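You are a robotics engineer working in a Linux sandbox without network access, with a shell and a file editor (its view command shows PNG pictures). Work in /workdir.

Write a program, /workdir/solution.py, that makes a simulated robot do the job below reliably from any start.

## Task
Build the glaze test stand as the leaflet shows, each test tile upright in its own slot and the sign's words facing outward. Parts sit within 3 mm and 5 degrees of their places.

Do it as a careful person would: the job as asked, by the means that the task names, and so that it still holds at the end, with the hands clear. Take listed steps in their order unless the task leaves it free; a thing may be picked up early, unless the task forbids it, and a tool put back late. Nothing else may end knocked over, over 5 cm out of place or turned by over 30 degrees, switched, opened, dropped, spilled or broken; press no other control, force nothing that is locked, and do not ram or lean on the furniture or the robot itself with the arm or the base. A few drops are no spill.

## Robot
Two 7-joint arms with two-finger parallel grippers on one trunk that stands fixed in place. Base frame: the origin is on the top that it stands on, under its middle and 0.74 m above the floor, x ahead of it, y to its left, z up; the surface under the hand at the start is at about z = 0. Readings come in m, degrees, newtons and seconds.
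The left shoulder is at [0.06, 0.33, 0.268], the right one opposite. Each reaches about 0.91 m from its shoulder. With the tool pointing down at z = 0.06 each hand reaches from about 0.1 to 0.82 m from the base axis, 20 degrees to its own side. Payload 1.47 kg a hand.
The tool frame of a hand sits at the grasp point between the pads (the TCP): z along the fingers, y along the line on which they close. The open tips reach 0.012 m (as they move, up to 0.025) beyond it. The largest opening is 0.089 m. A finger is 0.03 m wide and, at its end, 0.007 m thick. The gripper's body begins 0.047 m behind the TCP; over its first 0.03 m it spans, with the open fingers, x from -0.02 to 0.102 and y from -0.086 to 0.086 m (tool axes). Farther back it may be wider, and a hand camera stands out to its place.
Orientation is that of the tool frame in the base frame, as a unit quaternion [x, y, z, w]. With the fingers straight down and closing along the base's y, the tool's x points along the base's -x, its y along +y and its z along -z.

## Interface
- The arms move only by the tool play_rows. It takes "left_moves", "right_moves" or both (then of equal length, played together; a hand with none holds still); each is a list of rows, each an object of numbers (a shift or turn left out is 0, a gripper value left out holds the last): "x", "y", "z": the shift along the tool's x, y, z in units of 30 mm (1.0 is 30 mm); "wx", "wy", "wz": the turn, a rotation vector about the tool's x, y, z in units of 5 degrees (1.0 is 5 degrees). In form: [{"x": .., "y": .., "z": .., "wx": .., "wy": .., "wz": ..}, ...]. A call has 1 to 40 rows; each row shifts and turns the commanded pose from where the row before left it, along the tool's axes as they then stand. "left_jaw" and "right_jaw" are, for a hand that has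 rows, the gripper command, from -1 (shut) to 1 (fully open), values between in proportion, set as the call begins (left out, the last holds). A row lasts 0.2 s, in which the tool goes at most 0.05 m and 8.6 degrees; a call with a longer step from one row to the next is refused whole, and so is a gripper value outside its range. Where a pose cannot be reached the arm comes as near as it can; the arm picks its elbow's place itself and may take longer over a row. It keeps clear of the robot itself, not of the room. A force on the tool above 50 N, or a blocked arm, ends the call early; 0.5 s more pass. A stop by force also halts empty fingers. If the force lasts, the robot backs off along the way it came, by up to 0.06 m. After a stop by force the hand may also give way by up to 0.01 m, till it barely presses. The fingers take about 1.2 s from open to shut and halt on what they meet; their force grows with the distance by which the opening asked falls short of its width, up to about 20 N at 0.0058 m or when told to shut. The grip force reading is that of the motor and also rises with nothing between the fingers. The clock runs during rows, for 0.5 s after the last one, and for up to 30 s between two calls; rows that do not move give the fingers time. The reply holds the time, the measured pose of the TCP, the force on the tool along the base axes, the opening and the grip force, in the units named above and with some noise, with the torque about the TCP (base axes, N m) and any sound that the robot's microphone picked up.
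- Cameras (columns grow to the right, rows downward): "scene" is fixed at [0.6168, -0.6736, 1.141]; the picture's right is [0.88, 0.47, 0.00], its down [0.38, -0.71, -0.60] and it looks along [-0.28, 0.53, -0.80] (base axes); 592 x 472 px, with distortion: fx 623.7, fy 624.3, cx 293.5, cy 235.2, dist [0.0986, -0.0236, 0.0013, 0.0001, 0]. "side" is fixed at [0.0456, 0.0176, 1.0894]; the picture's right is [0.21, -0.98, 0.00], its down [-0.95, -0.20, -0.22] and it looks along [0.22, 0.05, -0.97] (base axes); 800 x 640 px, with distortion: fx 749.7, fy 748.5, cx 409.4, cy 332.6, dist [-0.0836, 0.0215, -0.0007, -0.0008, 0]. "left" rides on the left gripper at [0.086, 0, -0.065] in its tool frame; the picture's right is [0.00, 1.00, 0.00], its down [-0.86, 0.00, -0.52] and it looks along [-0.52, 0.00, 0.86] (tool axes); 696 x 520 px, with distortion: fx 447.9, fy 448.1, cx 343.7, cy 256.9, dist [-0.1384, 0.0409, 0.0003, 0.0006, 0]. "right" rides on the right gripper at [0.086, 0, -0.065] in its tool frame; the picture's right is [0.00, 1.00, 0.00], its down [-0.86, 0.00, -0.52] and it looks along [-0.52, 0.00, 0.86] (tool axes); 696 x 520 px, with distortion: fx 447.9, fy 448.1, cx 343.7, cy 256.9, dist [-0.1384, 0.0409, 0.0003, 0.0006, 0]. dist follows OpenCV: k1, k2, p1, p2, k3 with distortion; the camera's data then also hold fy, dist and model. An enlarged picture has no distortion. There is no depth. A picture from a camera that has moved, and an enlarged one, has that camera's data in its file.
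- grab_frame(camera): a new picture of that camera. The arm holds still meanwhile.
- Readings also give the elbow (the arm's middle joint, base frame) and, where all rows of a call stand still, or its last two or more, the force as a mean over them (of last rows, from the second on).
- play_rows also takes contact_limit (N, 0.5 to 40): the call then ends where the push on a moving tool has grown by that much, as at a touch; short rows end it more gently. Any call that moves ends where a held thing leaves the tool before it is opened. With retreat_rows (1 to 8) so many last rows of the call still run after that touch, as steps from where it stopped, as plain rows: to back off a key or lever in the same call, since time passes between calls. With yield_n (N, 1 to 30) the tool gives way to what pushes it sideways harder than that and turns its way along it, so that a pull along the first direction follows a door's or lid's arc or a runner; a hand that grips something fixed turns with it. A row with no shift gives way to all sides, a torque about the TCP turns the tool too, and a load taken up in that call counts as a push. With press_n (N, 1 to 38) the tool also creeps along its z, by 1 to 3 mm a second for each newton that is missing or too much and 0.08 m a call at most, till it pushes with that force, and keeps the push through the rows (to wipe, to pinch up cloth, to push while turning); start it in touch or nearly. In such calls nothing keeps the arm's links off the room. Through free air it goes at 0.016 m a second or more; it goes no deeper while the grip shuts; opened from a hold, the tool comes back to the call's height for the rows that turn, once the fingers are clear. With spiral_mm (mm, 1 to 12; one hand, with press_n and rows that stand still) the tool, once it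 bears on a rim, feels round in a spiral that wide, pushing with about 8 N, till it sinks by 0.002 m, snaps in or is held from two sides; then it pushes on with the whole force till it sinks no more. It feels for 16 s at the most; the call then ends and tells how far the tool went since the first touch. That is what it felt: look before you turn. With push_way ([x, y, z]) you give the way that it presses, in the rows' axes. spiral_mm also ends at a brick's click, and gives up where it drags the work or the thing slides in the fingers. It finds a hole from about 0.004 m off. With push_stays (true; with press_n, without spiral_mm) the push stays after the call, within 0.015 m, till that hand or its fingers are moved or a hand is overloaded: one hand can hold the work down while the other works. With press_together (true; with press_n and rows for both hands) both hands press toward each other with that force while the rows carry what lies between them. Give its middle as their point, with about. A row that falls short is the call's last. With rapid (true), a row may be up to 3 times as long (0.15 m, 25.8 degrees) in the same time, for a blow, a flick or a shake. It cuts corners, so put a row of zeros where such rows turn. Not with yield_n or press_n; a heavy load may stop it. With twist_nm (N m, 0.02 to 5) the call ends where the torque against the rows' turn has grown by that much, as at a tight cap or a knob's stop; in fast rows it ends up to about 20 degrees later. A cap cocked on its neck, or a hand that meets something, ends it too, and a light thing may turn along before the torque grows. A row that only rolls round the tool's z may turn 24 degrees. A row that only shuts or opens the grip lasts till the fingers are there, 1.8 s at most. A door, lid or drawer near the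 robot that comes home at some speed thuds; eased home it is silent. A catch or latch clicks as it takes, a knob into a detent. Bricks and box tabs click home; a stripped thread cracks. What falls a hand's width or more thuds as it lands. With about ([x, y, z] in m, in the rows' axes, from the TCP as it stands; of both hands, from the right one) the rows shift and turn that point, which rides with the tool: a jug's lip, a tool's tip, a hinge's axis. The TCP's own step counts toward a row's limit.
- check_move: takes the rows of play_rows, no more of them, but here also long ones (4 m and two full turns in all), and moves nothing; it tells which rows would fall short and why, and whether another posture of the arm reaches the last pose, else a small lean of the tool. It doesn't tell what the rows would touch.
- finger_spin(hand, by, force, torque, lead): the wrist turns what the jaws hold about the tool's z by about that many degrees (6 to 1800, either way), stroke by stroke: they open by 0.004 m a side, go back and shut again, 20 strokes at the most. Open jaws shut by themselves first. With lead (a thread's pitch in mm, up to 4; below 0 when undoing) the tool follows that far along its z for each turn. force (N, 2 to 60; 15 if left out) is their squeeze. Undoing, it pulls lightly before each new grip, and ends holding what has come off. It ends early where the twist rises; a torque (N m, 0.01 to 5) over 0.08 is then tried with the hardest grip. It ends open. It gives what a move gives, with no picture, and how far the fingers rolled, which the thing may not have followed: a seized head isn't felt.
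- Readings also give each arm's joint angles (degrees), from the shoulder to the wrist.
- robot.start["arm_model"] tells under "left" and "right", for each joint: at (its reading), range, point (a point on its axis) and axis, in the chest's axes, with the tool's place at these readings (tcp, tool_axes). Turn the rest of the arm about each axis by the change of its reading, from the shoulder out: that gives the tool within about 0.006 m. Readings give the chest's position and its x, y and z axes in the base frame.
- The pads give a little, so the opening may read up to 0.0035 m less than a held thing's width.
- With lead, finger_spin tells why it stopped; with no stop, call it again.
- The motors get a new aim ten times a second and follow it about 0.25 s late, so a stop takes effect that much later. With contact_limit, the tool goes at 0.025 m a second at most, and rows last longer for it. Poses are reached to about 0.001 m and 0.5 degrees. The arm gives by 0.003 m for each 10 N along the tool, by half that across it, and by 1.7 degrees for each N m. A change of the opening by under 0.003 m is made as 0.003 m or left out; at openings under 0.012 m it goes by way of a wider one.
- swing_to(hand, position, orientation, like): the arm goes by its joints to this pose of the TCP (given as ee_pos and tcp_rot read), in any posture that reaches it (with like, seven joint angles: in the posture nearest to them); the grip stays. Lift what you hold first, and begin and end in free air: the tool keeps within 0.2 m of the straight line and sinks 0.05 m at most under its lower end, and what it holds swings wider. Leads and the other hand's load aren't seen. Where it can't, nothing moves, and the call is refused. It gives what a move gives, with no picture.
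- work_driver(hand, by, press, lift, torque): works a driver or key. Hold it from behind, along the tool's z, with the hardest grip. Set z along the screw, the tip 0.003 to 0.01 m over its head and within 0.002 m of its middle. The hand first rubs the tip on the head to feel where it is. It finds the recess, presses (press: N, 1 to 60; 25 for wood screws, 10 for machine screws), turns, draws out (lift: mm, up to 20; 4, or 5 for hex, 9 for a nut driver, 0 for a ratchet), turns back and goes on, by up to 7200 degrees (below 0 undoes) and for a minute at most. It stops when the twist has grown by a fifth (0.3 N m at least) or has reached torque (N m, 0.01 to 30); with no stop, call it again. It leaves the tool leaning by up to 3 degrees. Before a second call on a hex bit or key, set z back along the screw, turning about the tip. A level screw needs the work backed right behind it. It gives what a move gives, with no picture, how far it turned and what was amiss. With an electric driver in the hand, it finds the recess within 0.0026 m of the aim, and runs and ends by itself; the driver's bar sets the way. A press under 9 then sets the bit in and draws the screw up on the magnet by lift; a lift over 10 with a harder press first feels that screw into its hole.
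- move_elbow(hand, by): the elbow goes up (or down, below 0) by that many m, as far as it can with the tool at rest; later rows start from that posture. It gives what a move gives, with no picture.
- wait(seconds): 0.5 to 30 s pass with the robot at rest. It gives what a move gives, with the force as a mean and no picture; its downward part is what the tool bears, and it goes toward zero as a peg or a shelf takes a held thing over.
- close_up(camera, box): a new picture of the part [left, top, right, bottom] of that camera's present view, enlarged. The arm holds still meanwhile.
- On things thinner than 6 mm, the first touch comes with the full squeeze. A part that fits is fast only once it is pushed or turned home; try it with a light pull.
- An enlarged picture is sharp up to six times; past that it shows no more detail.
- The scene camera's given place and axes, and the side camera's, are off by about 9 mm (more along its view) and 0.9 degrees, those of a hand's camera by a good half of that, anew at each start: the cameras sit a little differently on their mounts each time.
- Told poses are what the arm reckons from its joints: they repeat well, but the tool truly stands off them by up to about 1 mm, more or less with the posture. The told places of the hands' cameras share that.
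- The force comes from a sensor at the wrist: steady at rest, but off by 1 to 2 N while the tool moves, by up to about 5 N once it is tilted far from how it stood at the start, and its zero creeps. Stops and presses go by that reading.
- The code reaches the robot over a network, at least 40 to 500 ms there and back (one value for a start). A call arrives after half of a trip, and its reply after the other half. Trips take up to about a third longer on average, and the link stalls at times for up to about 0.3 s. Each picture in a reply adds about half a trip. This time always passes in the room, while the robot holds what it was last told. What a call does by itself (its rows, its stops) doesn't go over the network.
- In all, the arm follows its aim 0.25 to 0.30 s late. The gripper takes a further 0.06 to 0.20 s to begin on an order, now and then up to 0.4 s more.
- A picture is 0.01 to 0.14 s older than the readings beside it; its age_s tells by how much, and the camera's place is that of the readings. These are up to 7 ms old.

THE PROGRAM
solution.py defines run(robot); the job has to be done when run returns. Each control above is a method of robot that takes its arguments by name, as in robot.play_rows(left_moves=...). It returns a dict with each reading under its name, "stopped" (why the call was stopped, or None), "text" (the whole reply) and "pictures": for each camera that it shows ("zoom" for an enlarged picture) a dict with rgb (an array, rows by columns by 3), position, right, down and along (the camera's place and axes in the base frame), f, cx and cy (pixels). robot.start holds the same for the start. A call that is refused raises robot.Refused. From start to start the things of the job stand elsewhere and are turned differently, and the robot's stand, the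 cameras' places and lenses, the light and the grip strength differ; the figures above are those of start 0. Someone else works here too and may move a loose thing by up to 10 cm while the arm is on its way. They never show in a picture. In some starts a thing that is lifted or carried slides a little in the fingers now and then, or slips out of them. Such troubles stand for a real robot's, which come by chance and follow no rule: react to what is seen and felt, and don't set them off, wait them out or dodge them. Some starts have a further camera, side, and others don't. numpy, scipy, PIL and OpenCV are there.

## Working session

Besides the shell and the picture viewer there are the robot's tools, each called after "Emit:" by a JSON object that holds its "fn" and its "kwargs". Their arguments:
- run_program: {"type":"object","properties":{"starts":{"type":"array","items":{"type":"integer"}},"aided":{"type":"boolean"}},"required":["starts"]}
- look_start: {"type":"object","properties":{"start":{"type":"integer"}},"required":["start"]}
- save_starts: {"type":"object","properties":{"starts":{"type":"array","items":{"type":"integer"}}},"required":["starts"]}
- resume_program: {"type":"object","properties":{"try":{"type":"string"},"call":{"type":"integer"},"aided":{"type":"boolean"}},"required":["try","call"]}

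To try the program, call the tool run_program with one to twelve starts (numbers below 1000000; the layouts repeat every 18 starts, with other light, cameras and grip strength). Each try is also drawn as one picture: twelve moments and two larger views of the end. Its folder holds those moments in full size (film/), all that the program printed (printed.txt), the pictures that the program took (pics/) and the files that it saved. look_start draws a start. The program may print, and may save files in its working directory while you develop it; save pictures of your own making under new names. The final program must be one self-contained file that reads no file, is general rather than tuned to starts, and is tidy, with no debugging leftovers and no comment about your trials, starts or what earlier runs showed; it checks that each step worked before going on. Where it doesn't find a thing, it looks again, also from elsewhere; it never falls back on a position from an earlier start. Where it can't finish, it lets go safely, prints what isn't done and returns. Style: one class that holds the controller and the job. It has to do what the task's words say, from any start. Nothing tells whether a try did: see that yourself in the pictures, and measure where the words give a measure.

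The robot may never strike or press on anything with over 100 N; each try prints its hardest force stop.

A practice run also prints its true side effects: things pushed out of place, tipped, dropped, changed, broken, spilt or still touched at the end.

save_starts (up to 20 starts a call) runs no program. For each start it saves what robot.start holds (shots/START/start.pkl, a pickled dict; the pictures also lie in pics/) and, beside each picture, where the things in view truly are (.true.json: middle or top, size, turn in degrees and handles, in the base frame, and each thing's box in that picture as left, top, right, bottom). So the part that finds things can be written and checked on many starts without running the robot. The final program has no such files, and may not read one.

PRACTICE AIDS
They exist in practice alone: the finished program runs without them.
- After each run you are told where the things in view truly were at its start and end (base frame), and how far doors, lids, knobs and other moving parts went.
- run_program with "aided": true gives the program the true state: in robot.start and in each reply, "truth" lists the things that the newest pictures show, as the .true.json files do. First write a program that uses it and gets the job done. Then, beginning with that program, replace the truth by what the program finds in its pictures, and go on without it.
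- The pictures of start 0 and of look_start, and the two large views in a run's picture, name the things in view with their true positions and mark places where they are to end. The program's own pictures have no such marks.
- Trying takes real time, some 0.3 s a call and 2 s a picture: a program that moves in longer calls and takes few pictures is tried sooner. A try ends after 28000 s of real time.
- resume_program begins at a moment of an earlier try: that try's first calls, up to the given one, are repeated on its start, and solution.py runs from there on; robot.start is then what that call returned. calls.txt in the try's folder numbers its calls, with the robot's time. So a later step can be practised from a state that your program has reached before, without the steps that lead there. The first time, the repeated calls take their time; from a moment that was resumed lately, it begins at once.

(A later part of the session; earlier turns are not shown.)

```bash
cd /workdir && cat src/c_see.py
```

```text
    # Cameras

    def look(self, hand, points=None, margin=12):
        """A picture from a hand camera, enlarged to the given points."""
        lens = self.lens[hand]
        size = np.array(lens["rgb"].shape[1::-1])
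        low, high = np.zeros(2), size
        if points is not None:
            local = apply(inverse(self.tool(hand) @ self.mount[hand]), points)
            rays = np.clip(local[:, :2] / np.maximum(local[:, 2:], 1.0), -1.0, 1.0)
            squared = (rays ** 2).sum(1, keepdims=True)
            rays *= 1 + lens["dist"][0] * squared + lens["dist"][1] * squared ** 2
            pixels = np.clip(lens["f"] * rays + (lens["cx"], lens["cy"]), 0, size)
            extent = size * np.clip(((np.ptp(pixels, axis=0) + 2 * margin) / size).max(), 1 / 6, 1)
            low = np.clip((pixels.min(0) + pixels.max(0) - extent) / 2, 0, size - extent)
            high = low + extent
        reply = self.robot.close_up(camera=hand, box=[int(v) for v in (*low, *high)])
        picture = reply["pictures"]["zoom"]
        told = np.eye(4)
        axes = np.stack([picture[key] for key in ("right", "down", "along")], 1)
        told[:3, :3] = Rotation.from_matrix(axes).as_matrix()
        told[:3, 3] = 1000 * np.array(picture["position"])
        tool = self.aim[hand] = told @ inverse(CAMERA_MOUNT)
        for part in self.parts:
            if part.hand == hand:
                part.pose = tool @ part.grip
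        other = OTHER[hand]
        hands = np.concatenate([solids(tool, np.delete(gripper_boxes(self.opening(hand)), 2, 0)),
                                solids(self.tool(other), gripper_boxes(self.opening(other)))])
        return Record(image=cv2.GaussianBlur(picture["rgb"].astype(np.float32), (0, 0), 0.7),
                      f=picture["f"], centre=np.array([picture["cx"], picture["cy"]]),
                      pose=tool @ self.mount[hand], tool=tool, hands=hands, scene=self.parts)

    def bodies(self, parts):
        return np.concatenate([np.zeros((0, 5, 3))]
                              + [solids(part.pose, SHAPES[part.kind].boxes) for part in parts])

    def in_sight(self, view, points, parts):
        """Which of these points on the parts the picture shows."""
        own = self.bodies(parts)
        own[:, 4] -= 0.05
        others = [p for p in view.scene if p.known and not any(p is q for q in parts)]
        others = np.concatenate([self.bodies(others), view.hands])
        others[:, 4] += 1.0
        pixels = project(view, points)
        seen = ((pixels > 4) & (pixels < np.array(view.image.shape[1::-1]) - 5)).all(1)
        seen[seen] = ~hidden(points[seen], view.pose[:3, 3], np.concatenate([own, others]))
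        return seen

    def visible_edges(self, view, parts, most=None):
        """Points on the parts' edges that the picture shows, and the edges' directions in it.

        With most, they are thinned to that many, such that short edges count like long ones.
        """
        found = []
        for number, part in enumerate(parts):
            model = SHAPES[part.kind]
            points = apply(part.pose, model.points)
            ways, outward = model.ways @ part.pose[:3, :3].T, model.outward @ part.pose[:3, :3].T
            across = np.cross(ways, unit(points - view.pose[:3, 3]))
            facing = (unit(across) * outward).sum(1)
            bulge = unit(across) * (np.sign(facing) * model.radii)[:, None]
            usable = ((model.radii == 0) | (np.abs(facing) > 0.707)) & (np.linalg.norm(across, axis=1) > 0.25)
            found.append(np.c_[points + bulge, model.spacing * ways, bulge, model.edges + 1000 * number][usable])
        found = np.concatenate(found)
        found = found[self.in_sight(view, found[:, :3] + 0.5 * found[:, 6:9], parts)]
        points = found[:, :3]
        ways = project(view, points + found[:, 3:6]) - project(view, points)
        if most is None:
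            return points, unit(ways)
        _, first, edge, count = np.unique(found[:, 9], return_index=True, return_inverse=True, return_counts=True)
        rate = np.minimum(np.linalg.norm(ways, axis=1) / 5, 10 / count[edge])
        rank = np.arange(len(points)) - first[edge]
        keep = np.nonzero(np.round((rank + 1) * rate) > np.round(rank * rate))[0]
        if len(keep) > most:
            keep = keep[np.linspace(0, len(keep) - 1, most).astype(int)]
        return points[keep], unit(ways[keep])

    def screened(self, view, part):
        """Whether other parts hide much of this one."""
        seen, unscreened = (len(self.visible_edges(v, [part], 500)[0]) for v in (view, altered(view, scene=[])))
        return seen < 0.7 * unscreened

    def edge_clues(self, view, parts, base, spread, reach, most):
        """For points on the parts' edges: how they shift in the picture as the pose changes,
        and the offsets and strengths of the picture's edges near them."""
        points, along = self.visible_edges(view, parts, most)
        if len(points) < 5:
            return np.zeros((0, 6)), np.zeros((0, 5)), np.zeros((0, 5))
        pixels, normal = project(view, points), along[:, ::-1] * (1, -1)
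        slopes = np.stack([((project(view, apply(about(base, step(change)), points)) - pixels) * normal).sum(1) * 100
                           for change in np.diag(spread) / 100], 1)
        if reach is None:
            reach = np.clip(2.5 * np.percentile(np.linalg.norm(slopes, axis=1), 90), 8, 160)
        stride = max(0.5, reach / 60)
        image = view.image if stride < 1 else cv2.GaussianBlur(view.image, (0, 0), 0.6 * stride)
        offsets = np.arange(-reach - 2 * stride, reach + 2.1 * stride, stride)
        across = pixels[:, None] + offsets[:, None] * normal[:, None]
        profile = np.mean([sample(image, across + k * max(1.0, stride) * along[:, None])
                           for k in (-3, -1.5, 0, 1.5, 3)], 0)
        span = max(1, round(1 / stride))
        change = np.linalg.norm(profile[:, 2 * span:] - profile[:, :-2 * span], axis=2)
        contrast = change / (profile[:, span:-span].mean(2) + 40)
        before, here, after = change[:, :-2], change[:, 1:-1], change[:, 2:]
        peaks = np.where((here >= before) & (here > after), contrast[:, 1:-1], 0)
        fine = np.clip(0.5 * (before - after) / (before - 2 * here + after - 1e-6), -0.5, 0.5)
        best = np.argsort(-peaks, axis=1)[:, :5]
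        offsets = np.take_along_axis(offsets[span + 1:-span - 1] + stride * fine, best, 1)
        peaks = np.take_along_axis(peaks, best, 1) ** 2
        return slopes, offsets, peaks / (peaks + 0.08 ** 2)

    def fit(self, views, parts, spread, base=None):
        """Moves the parts as one until their edges meet those in the pictures.

        spread is the uncertainty of shift and turn in the axes of base (by default level ones
        at the first part's middle). Returns the share of the visible edges that were found,
        and a score that also grows with their number.
        """
        base = frame(*self.middle(parts[0])) if base is None else base
        local = [inverse(base) @ part.pose for part in parts]
        spread, total = np.array(spread, float), np.zeros(6)
        for reach, tries, most in ((None, 150, 220), (8.0, 1, 500), (4.0, 1, 500)):
            clues = [self.edge_clues(view, parts, base, spread, reach, most) for view in views]
            slopes, offsets, strengths = (np.concatenate(c) for c in zip(*clues))
            if len(slopes) < 12:
                return Record(share=0.0, score=-np.inf, count=0)
            guesses = self.random.normal(size=(tries, 6)) * np.linspace(0, 1.5, tries)[:, None]
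            widest = max(2.0, np.abs(offsets).max() / 12)
            for width in np.geomspace(widest, max(1.0, widest / 6), 7):
                misses = offsets - (guesses @ slopes.T)[..., None]
                weights = strengths * np.exp(-0.5 * (misses / width) ** 2)
                nearest = weights.argmax(2)[..., None]
                weights, misses = (np.take_along_axis(v, nearest, 2)[..., 0] for v in (weights, misses))
                weighted = weights[:, None] * slopes.T / width ** 2
                pull = (weighted @ misses[..., None])[..., 0] - guesses - total
                guesses += np.linalg.solve(weighted @ slopes + np.eye(6), pull[..., None])[..., 0]
            best = (weights.sum(1) - 0.5 * ((guesses + total) ** 2).sum(1)).argmax()
            total += guesses[best]
            base = base @ step(guesses[best] * spread)
            for part, pose in zip(parts, local):
                part.pose = base @ pose
        return Record(share=weights[best].mean(), score=(weights[best] - 0.35).sum(), count=len(slopes))

    def best_fit(self, views, part, poses, spread, base=None):
        """Fits a part from each of these poses and keeps the best match."""
        fits = []
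        for pose in poses:
            part.pose = pose
            fits.append(altered(self.fit(views, [part], spread, base), pose=part.pose))
        best = max(fits, key=lambda fit: fit.score)
        part.pose = best.pose
        return best

    def track(self, view, part, spread):
        """Refines where a part stands with its load; its place is unknown if the picture disagrees."""
        group = self.with_load(part)
        for member in group[1:]:
            member.pose = member.on.pose @ member.seat
        part.known = self.fit([view], group, (spread, spread, 0, 0, 0, spread / 2)).share > 0.4
        return part.known

    def viewpoint(self, hand, point, distance, yaw, tilt):
        """The tool pose from which the camera looks at a point."""
        camera = frame(yaw=yaw, pitch=tilt) @ DOWN @ self.mount[hand]
        camera[:3, 3] = np.array(point) - distance * camera[:3, 2]
        return camera @ inverse(self.mount[hand])

    def fit_fingers(self, views, mount, spread):
        fingers = Record(kind="fingers", pose=np.eye(4))
        fit = self.fit([altered(bare(view), pose=mount) for view in views], [fingers], spread, mount)
        return fit.share, inverse(fingers.pose) @ mount

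    def calibrate(self, hand):
        """Finds how the camera sits on the hand from the outlines of the open fingers."""
        view = self.look(hand)
        fits = [self.fit_fingers([view], CAMERA_MOUNT @ frame(z=z), (4, 4, 4, 0.3, 0.3, 0.5))
                for z in (0, 7, -7, 14, -14, 21, -21)]
        self.mount[hand] = max(fits, key=lambda fit: fit[0])[1]
        tips = [corners([box(0, y, 30, 16, -16, 13)]) for y in (-52, 52)]
        views = [self.look(hand, apply(self.tool(hand), points)) for points in tips]
        share, self.mount[hand] = self.fit_fingers(views, self.mount[hand], (1, 1, 1, 0.5, 0.5, 0.5))
        return view if share > 0.65 else None

    def level_camera(self, hand):
        """Removes the tilt left in the camera's mount: it shifts the plinth opposite ways
        when seen from opposite sides."""
        plinth, seen = self.plinth, []
        for yaw in (180, 0):
            goal = self.viewpoint(hand, plinth.pose[:3, 3], 400, yaw, 25)
            if self.posture(hand, goal) is None or not self.travel(hand, goal):
                return
            view = self.look(hand, self.outline_of(plinth))
            if self.fit([view], [plinth], (4, 4, 0, 0, 0, 1)).share < 0.5:
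                return
            seen.append(plinth.pose)
        middle = seen[0] @ step(between(*seen) / 2)
        plinth.pose = middle
        if self.fit([view], [plinth], (0, 0, 0, 0.4, 0.4, 0), view.tool).share > 0.5:
            self.mount[hand] = inverse(view.tool) @ middle @ inverse(plinth.pose) @ view.pose
        plinth.pose = middle

    def outline_of(self, *parts):
        return np.concatenate([apply(part.pose, corners(SHAPES[part.kind].boxes)) for part in parts])

    def middle(self, part):
        return self.outline_of(part).mean(0)

    def colour(self, view, part, points):
        """A list with the logarithm of the middle colour at these points, empty if they are hidden."""
        points = apply(part.pose, points)
        points = points[self.in_sight(view, points, [part])]
        if len(points) < 6:
            return []
        return [np.log(np.median(sample(view.image, project(view, points)), axis=0).ravel() + 8)]
```

```bash
cd /workdir && cat src/d_find.py
```

```text
    # Finding things

    def add(self, kind, name, on=None, seat=None):
        pose = np.eye(4) if on is None else on.pose @ seat
        part = Record(kind=kind, name=name, pose=pose, on=on, seat=seat, hand=None,
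                      known=False, fallen=False, sure=True)
        self.parts.append(part)
        return part

    def with_load(self, part):
        """A part and all that stands on it."""
        return [part] + [top for p in self.parts if p.on is part for top in self.with_load(p)]

    def root(self, part):
        return part if part.on is None else self.root(part.on)

    def relocate(self, parts, pose):
        change = pose @ inverse(parts[0].pose)
        for part in parts:
            part.pose = change @ part.pose

    def likely_places(self, view, kind, count):
        """Where on the table the edges of a flat part's top match the picture best."""
        top, cell, half = SHAPES[kind].top, 2.0, 230
        eye, along = view.pose[:3, 3], view.pose[:3, 2]
        middle = eye + along * (top[0, 2] - eye[2]) / along[2]
        extent = (np.abs(top[:, :2]).max(0) / cell).astype(int) + 2
        kernels = np.zeros((2, *(2 * extent[::-1] + 1)), np.float32)
        for edge in top:
            a, b = (tuple(int(v) for v in np.round(end / cell + extent)) for end in (edge[:2], edge[3:5]))
            cv2.line(kernels[int(a[1] == b[1])], a, b, 1.0)
        kernels /= kernels.sum((1, 2), keepdims=True) + kernels.sum() / 2
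        cells = np.array([[cell, 0, -cell * half], [0, cell, -cell * half], [0, 0, 0], [0, 0, 1]])
        found = []
        for yaw in range(0, 180, 3):
            plane = frame(*middle, yaw)
            flat = warped(view.image, lens_matrix(view) @ (inverse(view.pose) @ plane)[:3] @ cells, 2 * half)
            match = sum(cv2.filter2D(marks, -1, kernel) for marks, kernel in zip(edge_maps(flat, 2), kernels))
            for _ in range(3):
                _, score, _, (i, j) = cv2.minMaxLoc(match)
                found.append((score, plane @ frame((i - half) * cell, (j - half) * cell, -middle[2])))
                cv2.circle(match, (i, j), 6, 0.0, -1)
        places = []
        for _, pose in sorted(found, key=lambda item: -item[0]):
            offsets = [between(pose, other) for other in places]
            if all(np.linalg.norm(o[:2]) > 10 or abs((o[5] + 90) % 180 - 90) > 7 for o in offsets):
                places.append(pose)
                if len(places) == count:
                    break
        return places

    def find(self, view, part, places):
        """Tries a part and its load at these places on the table and keeps the best match."""
        group, before = self.with_load(part), part.pose
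        for member in group:
            member.known = False
        others = self.bodies([p for p in self.parts if p.known and p.hand is None])
        best = 0.0, before
        for place, turn in itertools.product(places, (0,) if part.kind == "rail" else (0, 180)):
            self.relocate(group, place @ frame(yaw=turn))
            swapped = part.kind == "setter" and (inverse(before) @ part.pose)[0, 0] < 0
            if swapped or gap(self.bodies([part]), others) < -5:
                continue
            share = self.fit([view], group, (3, 3, 0, 0, 0, 2)).share
            share *= self.in_sight(view, apply(part.pose, SHAPES[part.kind].top[:, :3]), [part]).mean() ** 0.5
            if share > best[0]:
                best = share, part.pose
        found = best[0] > 0.5
        self.relocate(group, best[1] if found else before)
        for member in group:
            member.known = found
        return found

    def find_leaflet(self, views):
        """The leaflet is an obstacle: a sheet that is brighter than all around its outline."""
        model = SHAPES["leaflet"]
        inward = 7 * np.cross(unit(np.array([-265.0, 0, 135])), model.ways)
        inward *= np.sign(((model.points.mean(0) - model.points) * inward).sum(1))[:, None]
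        pairs = np.stack([model.points + inward, model.points - inward])[:, ::2]
        guesses = self.random.uniform((380, -450, -35), (700, 450, 35), (20000, 3))
        for spread in (1.0, 0.5, 0.25, 0.0):
            turn = np.exp(1j * np.radians(guesses[:, 2, None, None]))
            flat = (pairs[..., 0] + 1j * pairs[..., 1]) * turn + (guesses[:, :2] @ (1, 1j))[:, None, None]
            points = np.stack([flat.real, flat.imag, np.broadcast_to(pairs[..., 2], flat.shape)], -1)
            scores = 0
            for view in views:
                light, pixels = view.image.min(2), project(view, points)
                inside = ((pixels > 0) & (pixels < light.shape[::-1])).all((1, 3))
                values = sample(light, pixels) / np.median(light)
                scores += (inside * np.clip(values[:, 0] - np.maximum(values[:, 1], 1), -0.3, 0.3)).sum(1)
            best = guesses[np.argsort(-scores)[:60]]
            guesses = best.repeat(60, 0) + spread * self.random.normal(0, (8, 15, 2), (3600, 3))
        self.leaflet.pose = frame(*best[0, :2], 0, best[0, 2])
        self.leaflet.known = scores.max() > 3

    def survey(self, wanted):
        """Looks over the table from one place after another until all these are found."""
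        for hand, x, y in LOOKOUTS:
            missing = [part for part in wanted if not part.known]
            if not missing:
                break
            goal = self.viewpoint(hand, (x, y, 0), 520, 180, 15)
            if self.posture(hand, goal) is not None and self.travel(hand, goal, WIDEST):
                view = self.look(hand)
                places = {kind: self.likely_places(view, kind, 12 if kind == "rail" else 6)
                          for kind in {part.kind for part in missing}}
                for part in missing:
                    self.find(view, part, places[part.kind])
        return all(part.known for part in wanted)

    def views_of(self, point, yaws, distance, tilt, outline=None):
        """Slanted pictures of a point, from each of these sides that is in reach."""
        for yaw in yaws:
            for hand in sorted(HANDS if point[1] > 0 else HANDS[::-1], key=self.parked):
                goal = self.viewpoint(hand, point, distance, yaw, tilt)
                if (self.posture(hand, goal) is not None and self.clearance(goal, WIDEST) > 20
                        and self.travel(hand, goal, WIDEST)):
                    yield self.look(hand, outline)
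                    break

    def views_of_holder(self, holder, point, turns):
        for turn in turns:
            outline = self.outline_of(*self.with_load(holder))
            for view in self.views_of(apply(holder.pose, point), [heading(holder.pose) + turn], 330, -5, outline):
                if self.track(view, holder, 4):
                    yield view
                else:
                    self.survey([holder])

    def read_glazes(self):
        """Names the tiles by how their colours stand to each other."""
        tiles = [part for part in self.parts if part.kind == "tile"]
        faces = [(x, y, z) for x in (-4, 4) for y in range(-12, 13, 4) for z in range(36, 53, 4)]
        seen = [[] for _ in tiles]
        for view in self.views_of_holder(self.setter, (0, 0, 15), (0, 180, 40, -40, 140, -140) * 2):
            for tile, colours in zip(tiles, seen):
                colours += self.colour(view, tile, faces)
            if all(seen):
                colours = np.array([np.mean(colours, 0) for colours in seen])
                misses = contrasts(colours)[:, None] - contrasts(np.log(list(GLAZES.values())))
                costs = ((misses - 0.5 * misses.mean(2, keepdims=True)) ** 2).sum(2)
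                for tile, k in zip(tiles, linear_sum_assignment(costs)[1]):
                    tile.name = f"{list(GLAZES)[k]} tile"
                return True
        return False

    def read_sign(self, sign):
        """Turns the frame of the sign in the block so that its pale label lies on the front."""
        face = [(x, y, z) for x in (-3, 3) for y in range(-42, 43, 3) for z in range(14, 34, 2)]
        board = [(x, y, 15) for x in (-80, -58) for y in range(-45, 46, 5)]
        for view in self.views_of_holder(self.block, (-50, 0, 15), (180, 0, 150, -150, 30, -30)):
            colours = self.colour(view, sign, face) + self.colour(view, self.block, board)
            if len(colours) == 2:
                pale = colours[0][2] - colours[1][2] > -0.3
                if pale != (apply(inverse(sign.pose), view.pose[:3, 3])[0] < 0):
                    sign.pose, sign.seat = sign.pose @ frame(yaw=180), sign.seat @ frame(yaw=180)
                return True
        return False

    # Finding what has fallen

    def edge_bins(self, view, parts, most=None):
        """Visible edge points, and which of eight directions lies across each."""
        points, along = self.visible_edges(view, parts, most)
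        return points, np.round(np.arctan2(along[:, 0], -along[:, 1]) * 8 / np.pi).astype(int) % 8

    def fresh_edges(self, view):
        """Edge maps of a picture in which the known things count little."""
        maps = np.array(edge_maps(view.image, 8))
        points, bins = self.edge_bins(view, [part for part in self.parts if part.known])
        columns, rows = project(view, points).round().astype(int).T
        explained, covered = np.zeros_like(maps), np.zeros_like(maps[0])
        for shift in (-1, 0, 1):
            explained[(bins + shift) % 8, rows, columns] = 0.8
        for solid in np.concatenate([view.hands, self.bodies([self.leaflet] * int(self.leaflet.known))]):
            points = solid[0] + corners([(-solid[4], solid[4])]) @ solid[1:4]
            if points[:, 2].max() < view.pose[2, 3] - 20:
                cv2.fillConvexPoly(covered, cv2.convexHull(project(view, points).astype(np.int32)), 1.0)
        kernel = np.ones((5, 5), np.uint8)
        return np.array([cv2.dilate(marks * (1 - cv2.dilate(np.maximum(known, covered), kernel)), kernel[:3, :3])
                         for marks, known in zip(maps, explained)]) - 0.3

    def evidence(self, views, part):
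        """For each visible edge point of the part: how well the fresh edges bear it out."""
        found = []
        for view in views:
            points, bins = self.edge_bins(view, [part], 400)
            columns, rows = project(view, points).round().astype(int).T
            found += list(view.edges[bins, rows, columns])
        return np.array(found or [-1])

    def tumbled(self, kind):
        """A chance pose in which a part may come to rest, with its middle over the origin."""
        outline = corners(SHAPES[kind].boxes)
        odds = np.tile(np.ptp(outline, axis=0), 2) ** -0.75
        face = self.random.choice(6, p=odds / odds.sum())
        tilt = self.random.uniform(-45, 45, 2) * (self.random.random(2) < 0.4)
        pose = frame(0, 0, 0, self.random.uniform(0, 360), *tilt)
        pose[:3, :3] = pose[:3, :3] @ np.roll(np.diag((1, 1, 1) if face < 3 else (1, -1, -1)), face + 1, 1)
        outline = apply(pose, outline)
        return frame(*-outline.mean(0)[:2], self.random.choice((0, 16, 16, 45, 90)) - outline[:, 2].min()) @ pose

    def sightings(self, view, spot, part, count):
        """The poses round a spot in which the part's edges best match an overhead picture's."""
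        reach, found = 80, []
        maps = np.pad(view.edges, ((0, 0), (reach, reach), (reach, reach)))
        for _ in range(2000):
            part.pose = frame(*spot[:2]) @ self.tumbled(part.kind)
            points, bins = self.edge_bins(bare(view), [part], 400)
            stride = len(points) // 48 + 1
            match = np.zeros((2 * reach, 2 * reach), np.float32)
            for k, (i, j) in zip(bins[::stride], (project(view, points[::stride]) / 2).round().astype(int)):
                match += maps[k, j:j + 2 * reach, i:i + 2 * reach]
            _, score, _, (i, j) = cv2.minMaxLoc(match)
            scale = 2 * (1 - self.middle(part)[2] / view.f)
            found.append((stride * score, frame((i - reach) * scale, (reach - j) * scale) @ part.pose))
        return [pose for _, pose in sorted(found, key=lambda item: -item[0])[:count]]

    def likely_poses(self, views, spot, part, count):
        """Sightings from each picture, moved along the line of sight to suit the others."""
        views = [overhead(view, spot, 560) for view in views]
        for view in views:
            view.edges = np.array([cv2.GaussianBlur(marks, (0, 0), 1.0)[::2, ::2] for marks in self.fresh_edges(view)])
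        found = []
        for view in views:
            for pose in self.sightings(view, spot, part, 80):
                part.pose = pose
                ray = view.pose[:3, 3] - self.middle(part)
                shifts = (np.arange(0, 130, 2.5) - self.outline_of(part)[:, 2].min())[:, None] * ray / ray[2]
                scores = np.zeros(len(shifts))
                for other in views:
                    points, bins = self.edge_bins(bare(other), [part], 400)
                    cells = (project(other, points + shifts[:, None]) / 2).round().astype(int)
                    cells = cells.clip(0, other.edges.shape[1] - 1)
                    scores += other.edges[bins, cells[..., 1], cells[..., 0]].sum(1)
                found.append((scores.max(), frame(*shifts[scores.argmax()]) @ pose))
        poses = []
        for _, pose in sorted(found, key=lambda item: -item[0]):
            if all(np.abs(between(pose, other)).max() > 6 for other in poses):
                poses.append(pose)
        return poses[:count]

    def best_sighting(self, views, part, poses, spread):
        """Fits the part from each pose and keeps the one that the pictures and gravity bear out best."""
        for view in views:
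            view.edges = self.fresh_edges(view)
        fits, obstacles = [], self.obstacles([part])
        for pose in poses:
            part.pose = pose
            self.fit(views, [part], spread)
            evidence, air = self.evidence(views, part), abs(gap(self.bodies([part]), obstacles))
            fits.append(Record(score=evidence.sum() - 2 * max(0, air - 2), share=evidence.mean(), pose=part.pose))
        best = max(fits, key=lambda fit: fit.score)
        part.pose = best.pose
        return best

    def settle(self, views, part):
        """Lays a part quite flat on what is under it, if it nearly lies so."""
        up = part.pose[2, :3]
        if np.abs(up).max() < np.cos(np.radians(4)):
            return
        turn = np.degrees(np.cross(part.pose[:3, :3] @ up.round(), Z))
        part.pose = about(frame(*self.middle(part)), step(np.r_[0, 0, 0, turn])) @ part.pose
        near = np.array([solid for solid in self.obstacles([part]) if gap(self.bodies([part]), solid[None]) < 4])
        if len(near):
            lift = min(near[:, 0, 2] + near[:, 4, 2] - self.outline_of(part)[:, 2].min(), key=abs)
            part.pose = raised(part.pose, lift if abs(lift) < 3 else 0)
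        self.fit(views, [part], (1, 1, 0, 0, 0, 1))

    def flips(self, part):
        """The part's pose and those that fill the same box."""
        pivot = part.pose @ frame(z=SHAPES[part.kind].boxes[0, 1, 2] / 2)
        turns = {"side": [], "rail": [frame(pitch=a) for a in (90, 180, 270)], "tile": [frame(roll=180)],
                 "sign": [frame(roll=180), frame(pitch=180), frame(yaw=180)]}[part.kind]
        return [about(pivot, turn) @ part.pose for turn in [np.eye(4)] + turns]

    def orient(self, views, part):
        """Turns the frame of a tile or the sign so that its bare foot is down and the label in front.

        False if the pictures do not tell.
        """
        depth, width, height = SHAPES[part.kind].boxes[0, 1] * (1, 0.8, 1)
        steps = {-1: [[], []], 1: [[], []]}
        for view, side in itertools.product(views, steps):
            low, middle, high = (
                self.colour(view, part, list(itertools.product([side * depth], np.linspace(-width, width, 15),
                                                               share * height + np.arange(-2, 3, 2))))
                for share in (0.17, 0.5, 0.83))
            for found, end in zip(steps[side], (low, high)):
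                if middle and end:
                    change = end[0] - middle[0]
                    found.append(np.linalg.norm(change - 0.6 * change.mean()))
        side = max(steps, key=lambda side: max(sum(steps[side], [-1])))
        low, high = (np.mean(found or [0.15]) for found in steps[side])
        sure = any(steps[side]) and max(low, high) > (0.3 if part.kind == "sign" else 0)
        if high > low + 0.1 * (not sure):
            part.pose = self.flips(part)[1]
        if part.kind == "sign" and sure == (side > 0):
            part.pose = part.pose @ frame(yaw=180)
        return sure

    def search(self, part):
        """Looks for a loose part round the place where it was last seen, then farther off."""
        last, yaws = part.pose, itertools.cycle((45, -45, 180, 90, -135, 0, 135, -90))

        def three_views(point, distance):
            return list(itertools.islice(self.views_of(point, itertools.islice(yaws, 8), distance, 3), 3))

        for x, y, distance, least in SEARCHES:
            spot = np.r_[last[:2, 3] + (x, y), 20]
            views = three_views(spot, distance)
            if len(views) < 2:
                continue
            poses = self.likely_poses(views, spot, part, 16) + [raised(last, -fall) for fall in range(0, 61, 12)]
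            if self.best_sighting(views, part, poses, (3, 3, 3, 6, 6, 4)).score < 0:
                continue
            views = three_views(self.middle(part), 240) + views[:2]
            if self.best_sighting(views, part, self.flips(part), (2, 2, 2, 4, 4, 3)).score > least:
                self.settle(views, part)
                part.sure = part.kind in ("side", "rail") or self.orient(views, part)
                part.known = True
                return True
        part.pose = last
        return False
```

```bash
cd /workdir && cat src/e_job.py
```

```text
    # Moving among the parts

    def held(self, hand):
        return next((part for part in self.parts if part.hand == hand), None)

    def obstacles(self, ignore=()):
        parts = [p for p in self.parts if p.known and p.hand is None and not any(p is q for q in ignore)]
        return np.concatenate([self.bodies(parts), self.table, self.fixtures])

    def clearance(self, tool, opening, load=None, obstacles=None):
        moving = solids(tool, gripper_boxes(opening))
        if load is not None:
            moving = np.concatenate([moving, solids(tool @ load.grip, SHAPES[load.kind].boxes)])
        return gap(moving, self.obstacles() if obstacles is None else obstacles)

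    def travel(self, hand, goal, opening=None):
        """Goes up, across at the lowest clear height, and down to the goal.

        A long load gets more room, since it may tilt in the fingers.
        """
        if goal is not RESTS[hand]:
            self.park(OTHER[hand])
        start, load, extra = self.aim[hand], self.held(hand), 0
        if load is not None:
            opening, extra = None, 0.2 * np.abs(apply(load.grip, corners(SHAPES[load.kind].boxes))[:, 0]).max()
        width = max(self.opening(hand), opening or 0)
        tall = np.concatenate([self.fixtures, self.bodies([self.leaflet] * int(self.leaflet.known))])
        low = self.obstacles([self.leaflet])[:-len(self.fixtures)]
        bonus = max(10, 19 - min(self.clearance(pose, width, load, tall) for pose in (start, goal)))
        best = None
        for height in np.arange(min(start[2, 3], goal[2, 3], 435), 450, 15):
            a, b = (raised(pose, max(0, height - pose[2, 3])) for pose in (start, goal))
            room = min(min(self.clearance(raised(pose, -extra), width, load, low),
                           self.clearance(pose, width, load, tall) + bonus) for pose in [a] + self.path(hand, a, b, 20))
            if room > 6 and any(self.posture(hand, top) is None for top, end in ((a, start), (b, goal))
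                                if top[2, 3] > end[2, 3]):
                room = 6
            if best is None or room > best[0] + 1:
                best = room, a, b
            if room >= 18:
                break
        _, a, b = best
        self.raise_elbow(hand)
        if a[2, 3] > start[2, 3] + 1 and not self.move(hand, a):
            return False
        return self.move(hand, b, goal, opening=opening)

    def parked(self, hand):
        return np.abs(between(self.aim[hand], RESTS[hand])).max() < 8

    def park(self, hand):
        """Takes an arm out of the other's way and puts its elbow upright again."""
        if self.parked(hand):
            return
        if not self.travel(hand, RESTS[hand]):
            self.move(hand, raised(self.aim[hand], max(0, 380 - self.aim[hand][2, 3])))
        if (abs(self.joints(hand)[2]) > 25 or not self.parked(hand)) and self.aim[hand][2, 3] > 300:
            self.swing(hand, RESTS[hand])

    # Planning

    def ease(self, hand, tool):
        """How easily the arm reaches a pose and the air above it, from 0 (not at all) to 3."""
        bend = 0
        for up in (0, 110):
            joints = self.posture(hand, raised(tool, up)) if slant(tool) < 42 else None
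            if joints is None:
                return 0
            bend = max(bend, joints[3])
        return min(3, (179 - bend) / 4)

    def holds(self, part, failed):
        """Ways to hold the part, best first, or the one in which it is held."""
        if part.hand is not None:
            return [Record(hand=part.hand, pose=inverse(part.grip), width=part.width, cost=0, room=3)]
        holds, nearer = [], "left" if part.pose[1, 3] > -30 else "right"
        for hand, grasp in itertools.product(HANDS, GRASPS[part.kind]):
            cost = grasp.cost + 0.01 * slant(part.pose @ grasp.pose) + 0.5 * (hand != nearer)
            cost += sum(0.4 + (hold.pose is grasp.pose) for hold in failed if hold.hand == hand)
            holds.append(altered(grasp, hand=hand, cost=cost, room=None))
        return sorted(holds, key=lambda hold: hold.cost)

    def room_to_pick(self, part, hold):
        """The free room round the hand as it takes this hold; also chooses how wide it opens."""
        if hold.room is None:
            tool, obstacles, hold.room = part.pose @ hold.pose, self.obstacles([part]), 0
            ease = self.ease(hold.hand, tool)
            if ease and self.clearance(tool, hold.width, None, obstacles) > -0.3:
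                room = {slack: min(slack, *(self.clearance(backed(tool, up), hold.width + 2 * slack, None, obstacles)
                                            for up in (2, 25, 50, 80)))
                        for slack in np.minimum((5, 3.5, 2.5), (WIDEST - hold.width) / 2)}
                hold.slack = max(room, key=room.get)
                hold.room = min(room[hold.slack], ease)
        return hold.room

    def to_seats(self, part, seats, hold):
        """Plans that put the part from this hold into one of the seats."""
        obstacles = self.obstacles([part])
        liked = {"side": 180, "tile": 0}.get(part.kind, 90 if hold.hand == "left" else -90)
        for holder, seat in seats:
            tool = holder.pose @ seat @ hold.pose
            ease = self.ease(hold.hand, tool)
            if not ease:
                continue
            room = min(self.clearance(raised(tool, up), hold.width + 5, None, obstacles) for up in (0, 25, 50))
            if room > (0.5 if part.hand is None else 0):
                eye = (raised(tool, 15) @ CAMERA_MOUNT)[:3, 3]
                cost = 0.35 * (1 - np.cos(np.radians(heading(tool) - heading(holder.pose) - liked)))
                cost += hidden(apply(holder.pose @ seat, [(0, 0, 20)]), eye, obstacles)[0]
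                yield Record(merit=min(room, ease, hold.room) - cost, holder=holder, seat=seat,
                             act=partial(self.place, part, holder, seat))

    def spare_seats(self, part, seats):
        """Empty slots in the block or the setter from which the part can be moved to a seat."""
        shelf, slots = (self.setter, SETTER_SEATS) if part.kind == "tile" else (self.block, BLOCK_SEATS)
        taken = [other.pose for other in self.with_load(shelf)[1:]]
        for (kind, slot), turn in itertools.product(slots, (0, 180)):
            if kind != part.kind and (kind, part.kind) != ("side", "sign"):
                continue
            slot = slot @ frame(yaw=turn + 90 * (kind != part.kind))
            if all(np.linalg.norm(between(pose, shelf.pose @ slot)[:3]) > 15 for pose in taken):
                before, (part.pose, part.hand) = (part.pose, part.hand), (shelf.pose @ slot, None)
                onward = self.best_plan(part, self.holds(part, []), partial(self.to_seats, part, seats))
                part.pose, part.hand = before
                if onward is not None and onward.merit > -1:
                    yield shelf, slot

    def takers(self, part, seats):
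        """Holds from above for either hand; those that cannot reach a seat cost more."""
        for hand, grasp in itertools.product(HANDS, GRASPS[part.kind]):
            if slant(grasp.pose) < 42:
                hold = altered(grasp, hand=hand, room=3)
                merit = max((plan.merit for plan in self.to_seats(part, seats, hold)), default=-2)
                yield altered(hold, cost=hold.cost + 3 - merit)

    def to_other_hand(self, part, takers, hold):
        """The best plan that hands the part over from this hold, with the hands meeting in a V."""
        giving = np.concatenate([solids(hold.pose @ frame(z=-back), gripper_boxes(hold.width + 8)) for back in (0, 30)])
        for taker in takers:
            left, right = (hold.pose, taker.pose) if hold.hand == "left" else (taker.pose, hold.pose)
            if taker.hand == hold.hand or abs(left[:3, 2] @ right[:3, 2]) > 0.55 or min(
                    self.clearance(taker.pose @ frame(z=-back), taker.width + 10, None, giving)
                    for back in (0, 20, 40, 70)) < 4:
                continue
            across, up = unit(right[:3, 2] - left[:3, 2]), -unit(right[:3, 2] + left[:3, 2])
            fork = np.eye(4)
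            fork[:3] = np.c_[np.cross(across, up), across, up, (left[:3, 3] + right[:3, 3]) / 2]
            for yaw in (0, 20, -20):
                pose = frame(*MEETING, yaw) @ inverse(fork)
                if all(self.posture(way.hand, pose @ way.pose @ frame(z=-back)) is not None
                       for way in (hold, taker) for back in (0, 160)):
                    yield Record(merit=hold.room - taker.cost, act=partial(self.hand_over, part, taker, pose))
                    return

    def to_table(self, part, hold):
        yield Record(merit=hold.room, act=partial(self.lay_down, part))

    def best_plan(self, part, holds, plans_from):
        """Of all plans from these holds, the one with the most room and the least cost."""
        best = None
        for hold in holds:
            if best is not None and 3 - hold.cost <= best.merit:
                break
            for plan in plans_from(hold) if self.room_to_pick(part, hold) > 0.5 else ():
                if best is None or plan.merit - hold.cost > best.merit:
                    best = altered(plan, hold=hold, merit=plan.merit - hold.cost)
        return best

    def plan(self, part, seats, failed):
        """Straight to a seat, or else by way of a spare slot, the other hand or the table."""
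        best = partial(self.best_plan, part, self.holds(part, failed))
        return (best(partial(self.to_seats, part, seats))
                or best(partial(self.to_seats, part, list(self.spare_seats(part, seats))))
                or best(partial(self.to_other_hand, part, sorted(self.takers(part, seats), key=lambda t: t.cost)))
                or best(partial(self.to_table, part)))

    # Picking and placing

    def confirm(self, hand, part, spread):
        """Looks whether the part is still where it was, and refines its place."""
        root = self.root(part)
        view = self.look(hand, self.outline_of(root, part) if spread > 1 else self.outline_of(part), 25)
        if self.track(view, root, spread) and self.fit([view], [part], (1, 1, 0, 0, 0, 1)).share < 0.25:
            part.on, part.known, part.fallen = None, False, True
        return root.known and part.known

    def close_on(self, part, hold):
        """Shuts the fingers. True if they hold something of the right width."""
        self.set_jaw(hold.hand, 0)
        if abs(self.opening(hold.hand) + 0.5 - hold.width) > 2.5:
            self.set_jaw(hold.hand, hold.width + 8)
            return False
        miss = between(part.pose @ hold.pose, self.tool(hold.hand))
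        part.hand, part.on, part.width, part.doubts = hold.hand, None, hold.width, 0
        part.grip = inverse(hold.pose @ step(miss * (1, 0, 1, 0, 1, 0)))
        return True

    def let_go(self, part):
        hand, part.hand = part.hand, None
        part.pose = self.tool(hand) @ part.grip
        self.set_jaw(hand, part.width + 7)
        self.move(hand, backed(self.aim[hand], 70), pace=10)

    def pick(self, part, hold):
        hand, tips = hold.hand, part.pose @ hold.pose @ frame(z=fingertip(hold.width))
        over = self.outline_of(part)[:, 2].max() - tips[2, 3] + 9
        if not (self.travel(hand, backed(part.pose @ hold.pose, 105), WIDEST)
                and self.confirm(hand, part, 3)
                and self.move(hand, backed(part.pose @ hold.pose, min(over, 75)), pace=10,
                              opening=hold.width + 2 * hold.slack)
                and self.confirm(hand, part, 1)):
            return False
        goal = part.pose @ hold.pose
        self.move(hand, backed(goal, min(over, 75) - 4), goal, pace=4, contact_limit=4)
        if np.linalg.norm(between(goal, self.tool(hand))[:3]) > 2.5 or not self.close_on(part, hold):
            self.move(hand, backed(self.aim[hand], 80), pace=15)
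            return False
        if not self.move(hand, raised(self.aim[hand], 25), pace=5, contact_limit=12) and part.hand is not None:
            self.let_go(part)
            return False
        return True

    def pads(self, part):
        return self.tool(part.hand) @ frame(z=fingertip(part.width) - 9)

    def measure_grip(self, view, part):
        """Follows a small slide of the part in the fingers. False if it is not found there.

        The sign is seen edge on, which hardly shows its tilt.
        """
        if self.screened(view, part):
            return True
        spread = (1, 0.3, 0.7, 0.2, 0.3, 0.2) if part.kind == "sign" else (2.5, 0.3, 3, 0.2, 4, 0.3)
        part.sure = self.fit([view], [part], spread, self.pads(part)).share > 0.65 - 0.12 * part.doubts
        if part.sure:
            part.grip = inverse(view.tool) @ part.pose
        part.pose = view.tool @ part.grip
        return part.sure

    def measure(self, part, holder, seat, wide):
        """Looks at the held part and at its seat in one picture."""
        near = {"side": box(0, 0, 140, 80, 0, 86), "rail": box(0, 0, 120, 230, -30, 18),
                "tile": box(0, 0, 40, 100, 0, 30), "sign": box(0, 0, 50, 120, 0, 36)}[part.kind]
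        part.pose = self.tool(part.hand) @ part.grip
        view = self.look(part.hand, np.r_[apply(holder.pose @ seat, corners([near])), self.outline_of(part)], 20)
        if not self.measure_grip(view, part) or wide and not self.track(view, self.root(holder), 3):
            return False
        spread = 1.0 if wide else 0.4
        self.fit([view], self.with_load(holder) if part.kind == "rail" else [holder],
                 (spread, spread, 0, 0, 0, spread / 3))
        return True

    def place(self, part, holder, seat):
        """Lines the held part up over its seat, pushes it home and lets go once it is seen to be in."""
        hand = part.hand
        depth = 15 if part.kind == "rail" else SHAPES[holder.kind].boxes[0, 1, 2] - seat[2, 3]
        foot = corners(SHAPES[part.kind].boxes)
        foot = foot[foot[:, 2] == 0]

        def above(height):
            return raised(holder.pose @ seat, height) @ inverse(part.grip)

        def offsets():
            return apply(inverse(holder.pose @ seat) @ part.pose, foot) - foot

        aside = 0 if part.kind == "tile" else 12
        hover = min((above(depth + 40) @ frame(y=y) for y in (-aside, aside)), key=lambda pose: np.hypot(*pose[:2, 3]))
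        if not (self.travel(hand, hover) and self.measure(part, holder, seat, True)
                and any(self.to_seats(part, [(holder, seat)], self.holds(part, [])[0]))
                and self.move(hand, above(depth + 34), above(depth + 3), pace=5, contact_limit=4)):
            return
        for attempt in range(6):
            if not self.measure(part, holder, seat, False):
                return
            if np.abs(offsets()[:, :2]).max() < (0.9 if part.kind == "rail" else 0.6) + 0.15 * attempt:
                break
            if not self.move(hand, above(depth + 9), above(depth + 3), pace=3, contact_limit=4):
                return
        start = frame(*NUDGES[part.jams % len(NUDGES)] * unit(self.aim[hand][:2, 0])) @ self.aim[hand]
        self.move(hand, start, raised(start, -offsets()[:, 2].min() - 1.5), pace=1.0, contact_limit=8)
        if part.hand is None:
            return
        part.pose = self.tool(hand) @ part.grip
        view = self.look(hand, self.outline_of(part), 30)
        if offsets()[:, 2].min() < 4 and self.measure_grip(view, part) and offsets()[:, 2].max() < depth - 4:
            self.let_go(part)
            self.check_seated(hand, part, holder, seat)
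        else:
            part.jams += 1
            part.sure &= part.kind != "sign" or part.jams % 3 != 1
            self.move(hand, raised(self.aim[hand], depth + 15), pace=4)

    def sits_in(self, part, holder, seat):
        """Notes the part as seated if it is as good as there."""
        seated = altered(part, pose=holder.pose @ seat)
        if (np.linalg.norm(self.middle(part) - self.middle(seated)) < 4
                and np.linalg.norm(between(seated.pose, part.pose)[3:]) < 4.5):
            part.pose, part.on, part.seat, part.fallen = seated.pose, holder, seat, False
        return part.on is holder

    def check_seated(self, hand, part, holder, seat):
        """Looks at the part from one side or another; if it is not in its seat, it counts as loose."""
        part.pose = holder.pose @ seat
        outline = np.r_[self.outline_of(part), apply(part.pose, corners([box(0, 0, 70, 110, 0, 20)]))]
        yaws = [heading(self.aim[hand]) + turn for turn in (30, -30)] + [0, 50, -50, 180, 130, -130]
        chances = 3
        for view in self.views_of(self.middle(part), yaws, 220, 0, outline):
            self.track(view, self.root(holder), 2)
            part.pose = holder.pose @ seat
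            fit = self.fit([view], [part], (1, 1, 3, 3, 3, 1))
            if fit.count > 30 and fit.share > 0.62 and self.sits_in(part, holder, seat):
                return
            part.pose = holder.pose @ seat
            chances -= fit.count > 30
            if not chances:
                break
        part.known, part.fallen = False, True

    def hand_over(self, part, taker, pose):
        giver, hand = part.hand, taker.hand
        if not self.travel(giver, pose @ inverse(part.grip)):
            return
        part.pose = self.tool(giver) @ part.grip
        if not self.measure_grip(self.look(giver, self.outline_of(part), 30), part):
            return

        def approach(back, opening, spread):
            if not self.move(hand, part.pose @ taker.pose @ frame(z=-back), opening=opening, pace=20):
                return False
            view = self.look(hand, self.outline_of(part), 40)
            return self.fit([view], [part], [spread] * 6).share > 0.35

        self.set_jaw(hand, WIDEST)
        if (self.move(hand, part.pose @ taker.pose @ frame(z=-160))
                and approach(100, WIDEST, 3) and approach(62, taker.width + 10, 1.2)):
            goal, width = part.pose @ taker.pose, part.width
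            if self.move(hand, goal @ frame(z=-56), goal, pace=4, contact_limit=4) and self.close_on(part, taker):
                self.set_jaw(giver, width + 8)
                hand = giver
        self.move(hand, self.aim[hand] @ frame(z=-150), pace=12)
        self.park(hand)

    def show(self, part):
        """Shows the held part to the other hand's camera: how it sits, and which way up it is."""
        hand, other = part.hand, OTHER[part.hand]
        side = 1 if hand == "left" else -1
        part.doubts += 1
        goals = [frame(*MEETING, roll=-side * tilt) @ frame(yaw=yaw) @ DOWN
                 for tilt in (0, 55) for yaw in range(0, 360, 15)]
        goal = max((goal for goal in goals if self.posture(hand, goal) is not None),
                   key=lambda goal: side * (goal @ part.grip)[1, 0] + abs(goal[1, 1]))
        self.move(hand, raised(self.aim[hand], np.clip(260 - self.aim[hand][2, 3], 0, 120)))
        if part.hand is None or not self.travel(hand, goal):
            return
        pads, held = self.pads(part), self.tool(hand) @ part.grip
        part.pose = held
        goal = self.viewpoint(other, self.middle(part), 260, 90 * side, -59)
        if self.posture(other, goal) is not None and self.move(other, goal, opening=WIDEST):
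            reach = np.linalg.norm(self.outline_of(part) - pads[:3, 3], axis=1).max()
            view = self.look(other, apply(pads, corners([box(0, 0, 2 * reach, 0, -0.5 * reach, reach)])))
            poses = [about(pads, frame(z=z, pitch=pitch)) @ pose for pitch in range(-75, 76, 15) for z in (0, 8)
                     for pose in (self.flips(part) if part.kind == "sign" else [held])]
            if self.best_fit([view], part, poses, (3, 0, 3, 0, 5, 0), pads).share > 0.4:
                part.sure = part.kind in ("side", "rail") or self.orient([view], part)
                part.grip = inverse(self.tool(hand)) @ part.pose
            part.pose = self.tool(hand) @ part.grip
        self.park(other)

    def lay_down(self, part):
        """Sets the held part down on a free spot of the table, on the face that is lowest."""
        hand = part.hand
        up = -part.grip[2, :3]
        axis = np.eye(3)[np.abs(up).argmax()] * np.sign(up[np.abs(up).argmax()])
        turn = np.cross(DOWN[:3, :3] @ part.grip[:3, :3] @ axis, Z)
        tool = step(np.r_[0, 0, 0, unit(turn) * np.degrees(np.arcsin(np.linalg.norm(turn)))]) @ DOWN
        tool = raised(tool, -apply(tool @ part.grip, corners(SHAPES[part.kind].boxes))[:, 2].min())
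        spots = sorted(itertools.product(range(220, 461, 30), range(-480, 481, 40)),
                       key=lambda spot: np.hypot(*(spot - self.plinth.pose[:2, 3])))
        obstacles = np.delete(self.obstacles(), -1 - len(self.fixtures), 0)
        for room, spot, yaw in itertools.product((29, 10), spots, (180, 90, 270, 135, 225)):
            goal = frame(*spot, 0, yaw) @ tool
            if self.clearance(goal, WIDEST, part, obstacles) > room and self.posture(hand, goal) is not None:
                if self.travel(hand, raised(goal, 60)):
                    if self.move(hand, raised(goal, 8), pace=5, contact_limit=4):
                        self.move(hand, raised(goal, -8), pace=1, contact_limit=4)
                    break
                if part.hand is None:
                    break
        if part.hand is not None:
            self.let_go(part)
            part.known, part.fallen = False, True

    # The job

    def prepare(self):
        """Calibrates the cameras and finds and names all the parts."""
        for hand in HANDS:
            self.move(hand, raised(self.aim[hand], 400 - self.aim[hand][2, 3]), opening=WIDEST)
        for hand in HANDS:
            self.swing(hand, RESTS[hand])
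        views = []
        for hand, y in (("right", -230), ("left", 230)):
            for x, tilt in ((540, 45), (480, 40), (600, 50)):
                goal = self.viewpoint(hand, (x, y, 0), 520, 180, tilt)
                view = self.swing(hand, goal) and self.move(hand, goal) and self.calibrate(hand)
                if view:
                    views.append(altered(view, pose=view.tool @ self.mount[hand]))
                    break
            else:
                raise RuntimeError(f"the {hand} camera could not be calibrated")
            self.swing(hand, RESTS[hand])
        self.leaflet = self.add("leaflet", "leaflet")
        self.find_leaflet(views)
        self.plinth = self.add("plinth", "plinth")
        self.block = self.add("block", "parts block")
        self.setter = self.add("setter", "tile setter")
        for holder, seats in ((self.block, BLOCK_SEATS), (self.setter, SETTER_SEATS)):
            for kind, seat in seats:
                self.add(kind, kind, holder, seat)
        rails = [self.add("rail", "rail") for _ in RAIL_SEATS]
        if not self.survey([self.plinth, self.block, self.setter, *rails]):
            raise RuntimeError("not all parts were found")
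        self.level_camera("left")
        self.level_camera("right")
        if not self.read_glazes():
            raise RuntimeError("the tiles' colours could not be read")
        sign = next(part for part in self.parts if part.kind == "sign")
        sign.sure = self.read_sign(sign)

    def transfer(self, part, holder, seat):
        """Brings a part into its seat, from whatever state it is in. True once it sits there."""
        seats = [(holder, seat @ frame(yaw=turn)) for turn in ((0, 180) if part.kind in ("rail", "tile") else (0,))]
        failed, part.jams = [], 0
        for _ in range(24):
            if part.on is holder:
                return True
            lost = next((root for root in (self.root(holder), self.root(part)) if not root.known), None)
            if lost is not None:
                if not (self.search(lost) if lost.fallen else self.survey([lost])):
                    break
                if lost is part and part.sure:
                    any(self.sits_in(part, *seat) for seat in seats)
            elif part.hand is not None and not part.sure:
                self.show(part) if part.doubts < 5 else self.lay_down(part)
            else:
                plan = self.plan(part, seats, failed)
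                if plan is None:
                    break
                if part.hand is not None:
                    plan.act()
                elif not self.pick(part, plan.hold) and self.root(part).known:
                    failed.append(plan.hold)
        if part.hand is not None:
            self.lay_down(part)
        return part.on is holder

    def build(self):
        """Does the job; returns the names of the tiles and the sign that are not in their places."""
        self.prepare()
        sides, rails = ([part for part in self.parts if part.kind == kind] for kind in ("side", "rail"))
        named = {part.name: part for part in self.parts}
        for part, seat in zip(sides + rails, SIDE_SEATS + RAIL_SEATS):
            if not self.transfer(part, self.plinth, seat):
                raise RuntimeError(f"a {part.name} is not in its place, nor is what comes after it")
        steps = []
        for rail, row in list(zip(rails, ROWS))[::-1]:
            turn = frame(yaw=0 if (inverse(self.plinth.pose) @ rail.pose)[0, 0] > 0 else 180)
            steps += [(named[f"{glaze} tile"], rail, turn @ seat) for glaze, seat in zip(row, TILE_SEATS)]
        steps.append((named["sign"], self.plinth, SIGN_SEAT))
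        missing = [part.name for part, holder, seat in steps if not self.transfer(part, holder, seat)]
        for hand in HANDS:
            self.park(hand)
        if missing:
            raise RuntimeError("not in place: " + ", ".join(missing))


def run(robot):
    try:
        StandBuilder(robot).build()
    except RuntimeError as trouble:
        print("Not done:", trouble)
```

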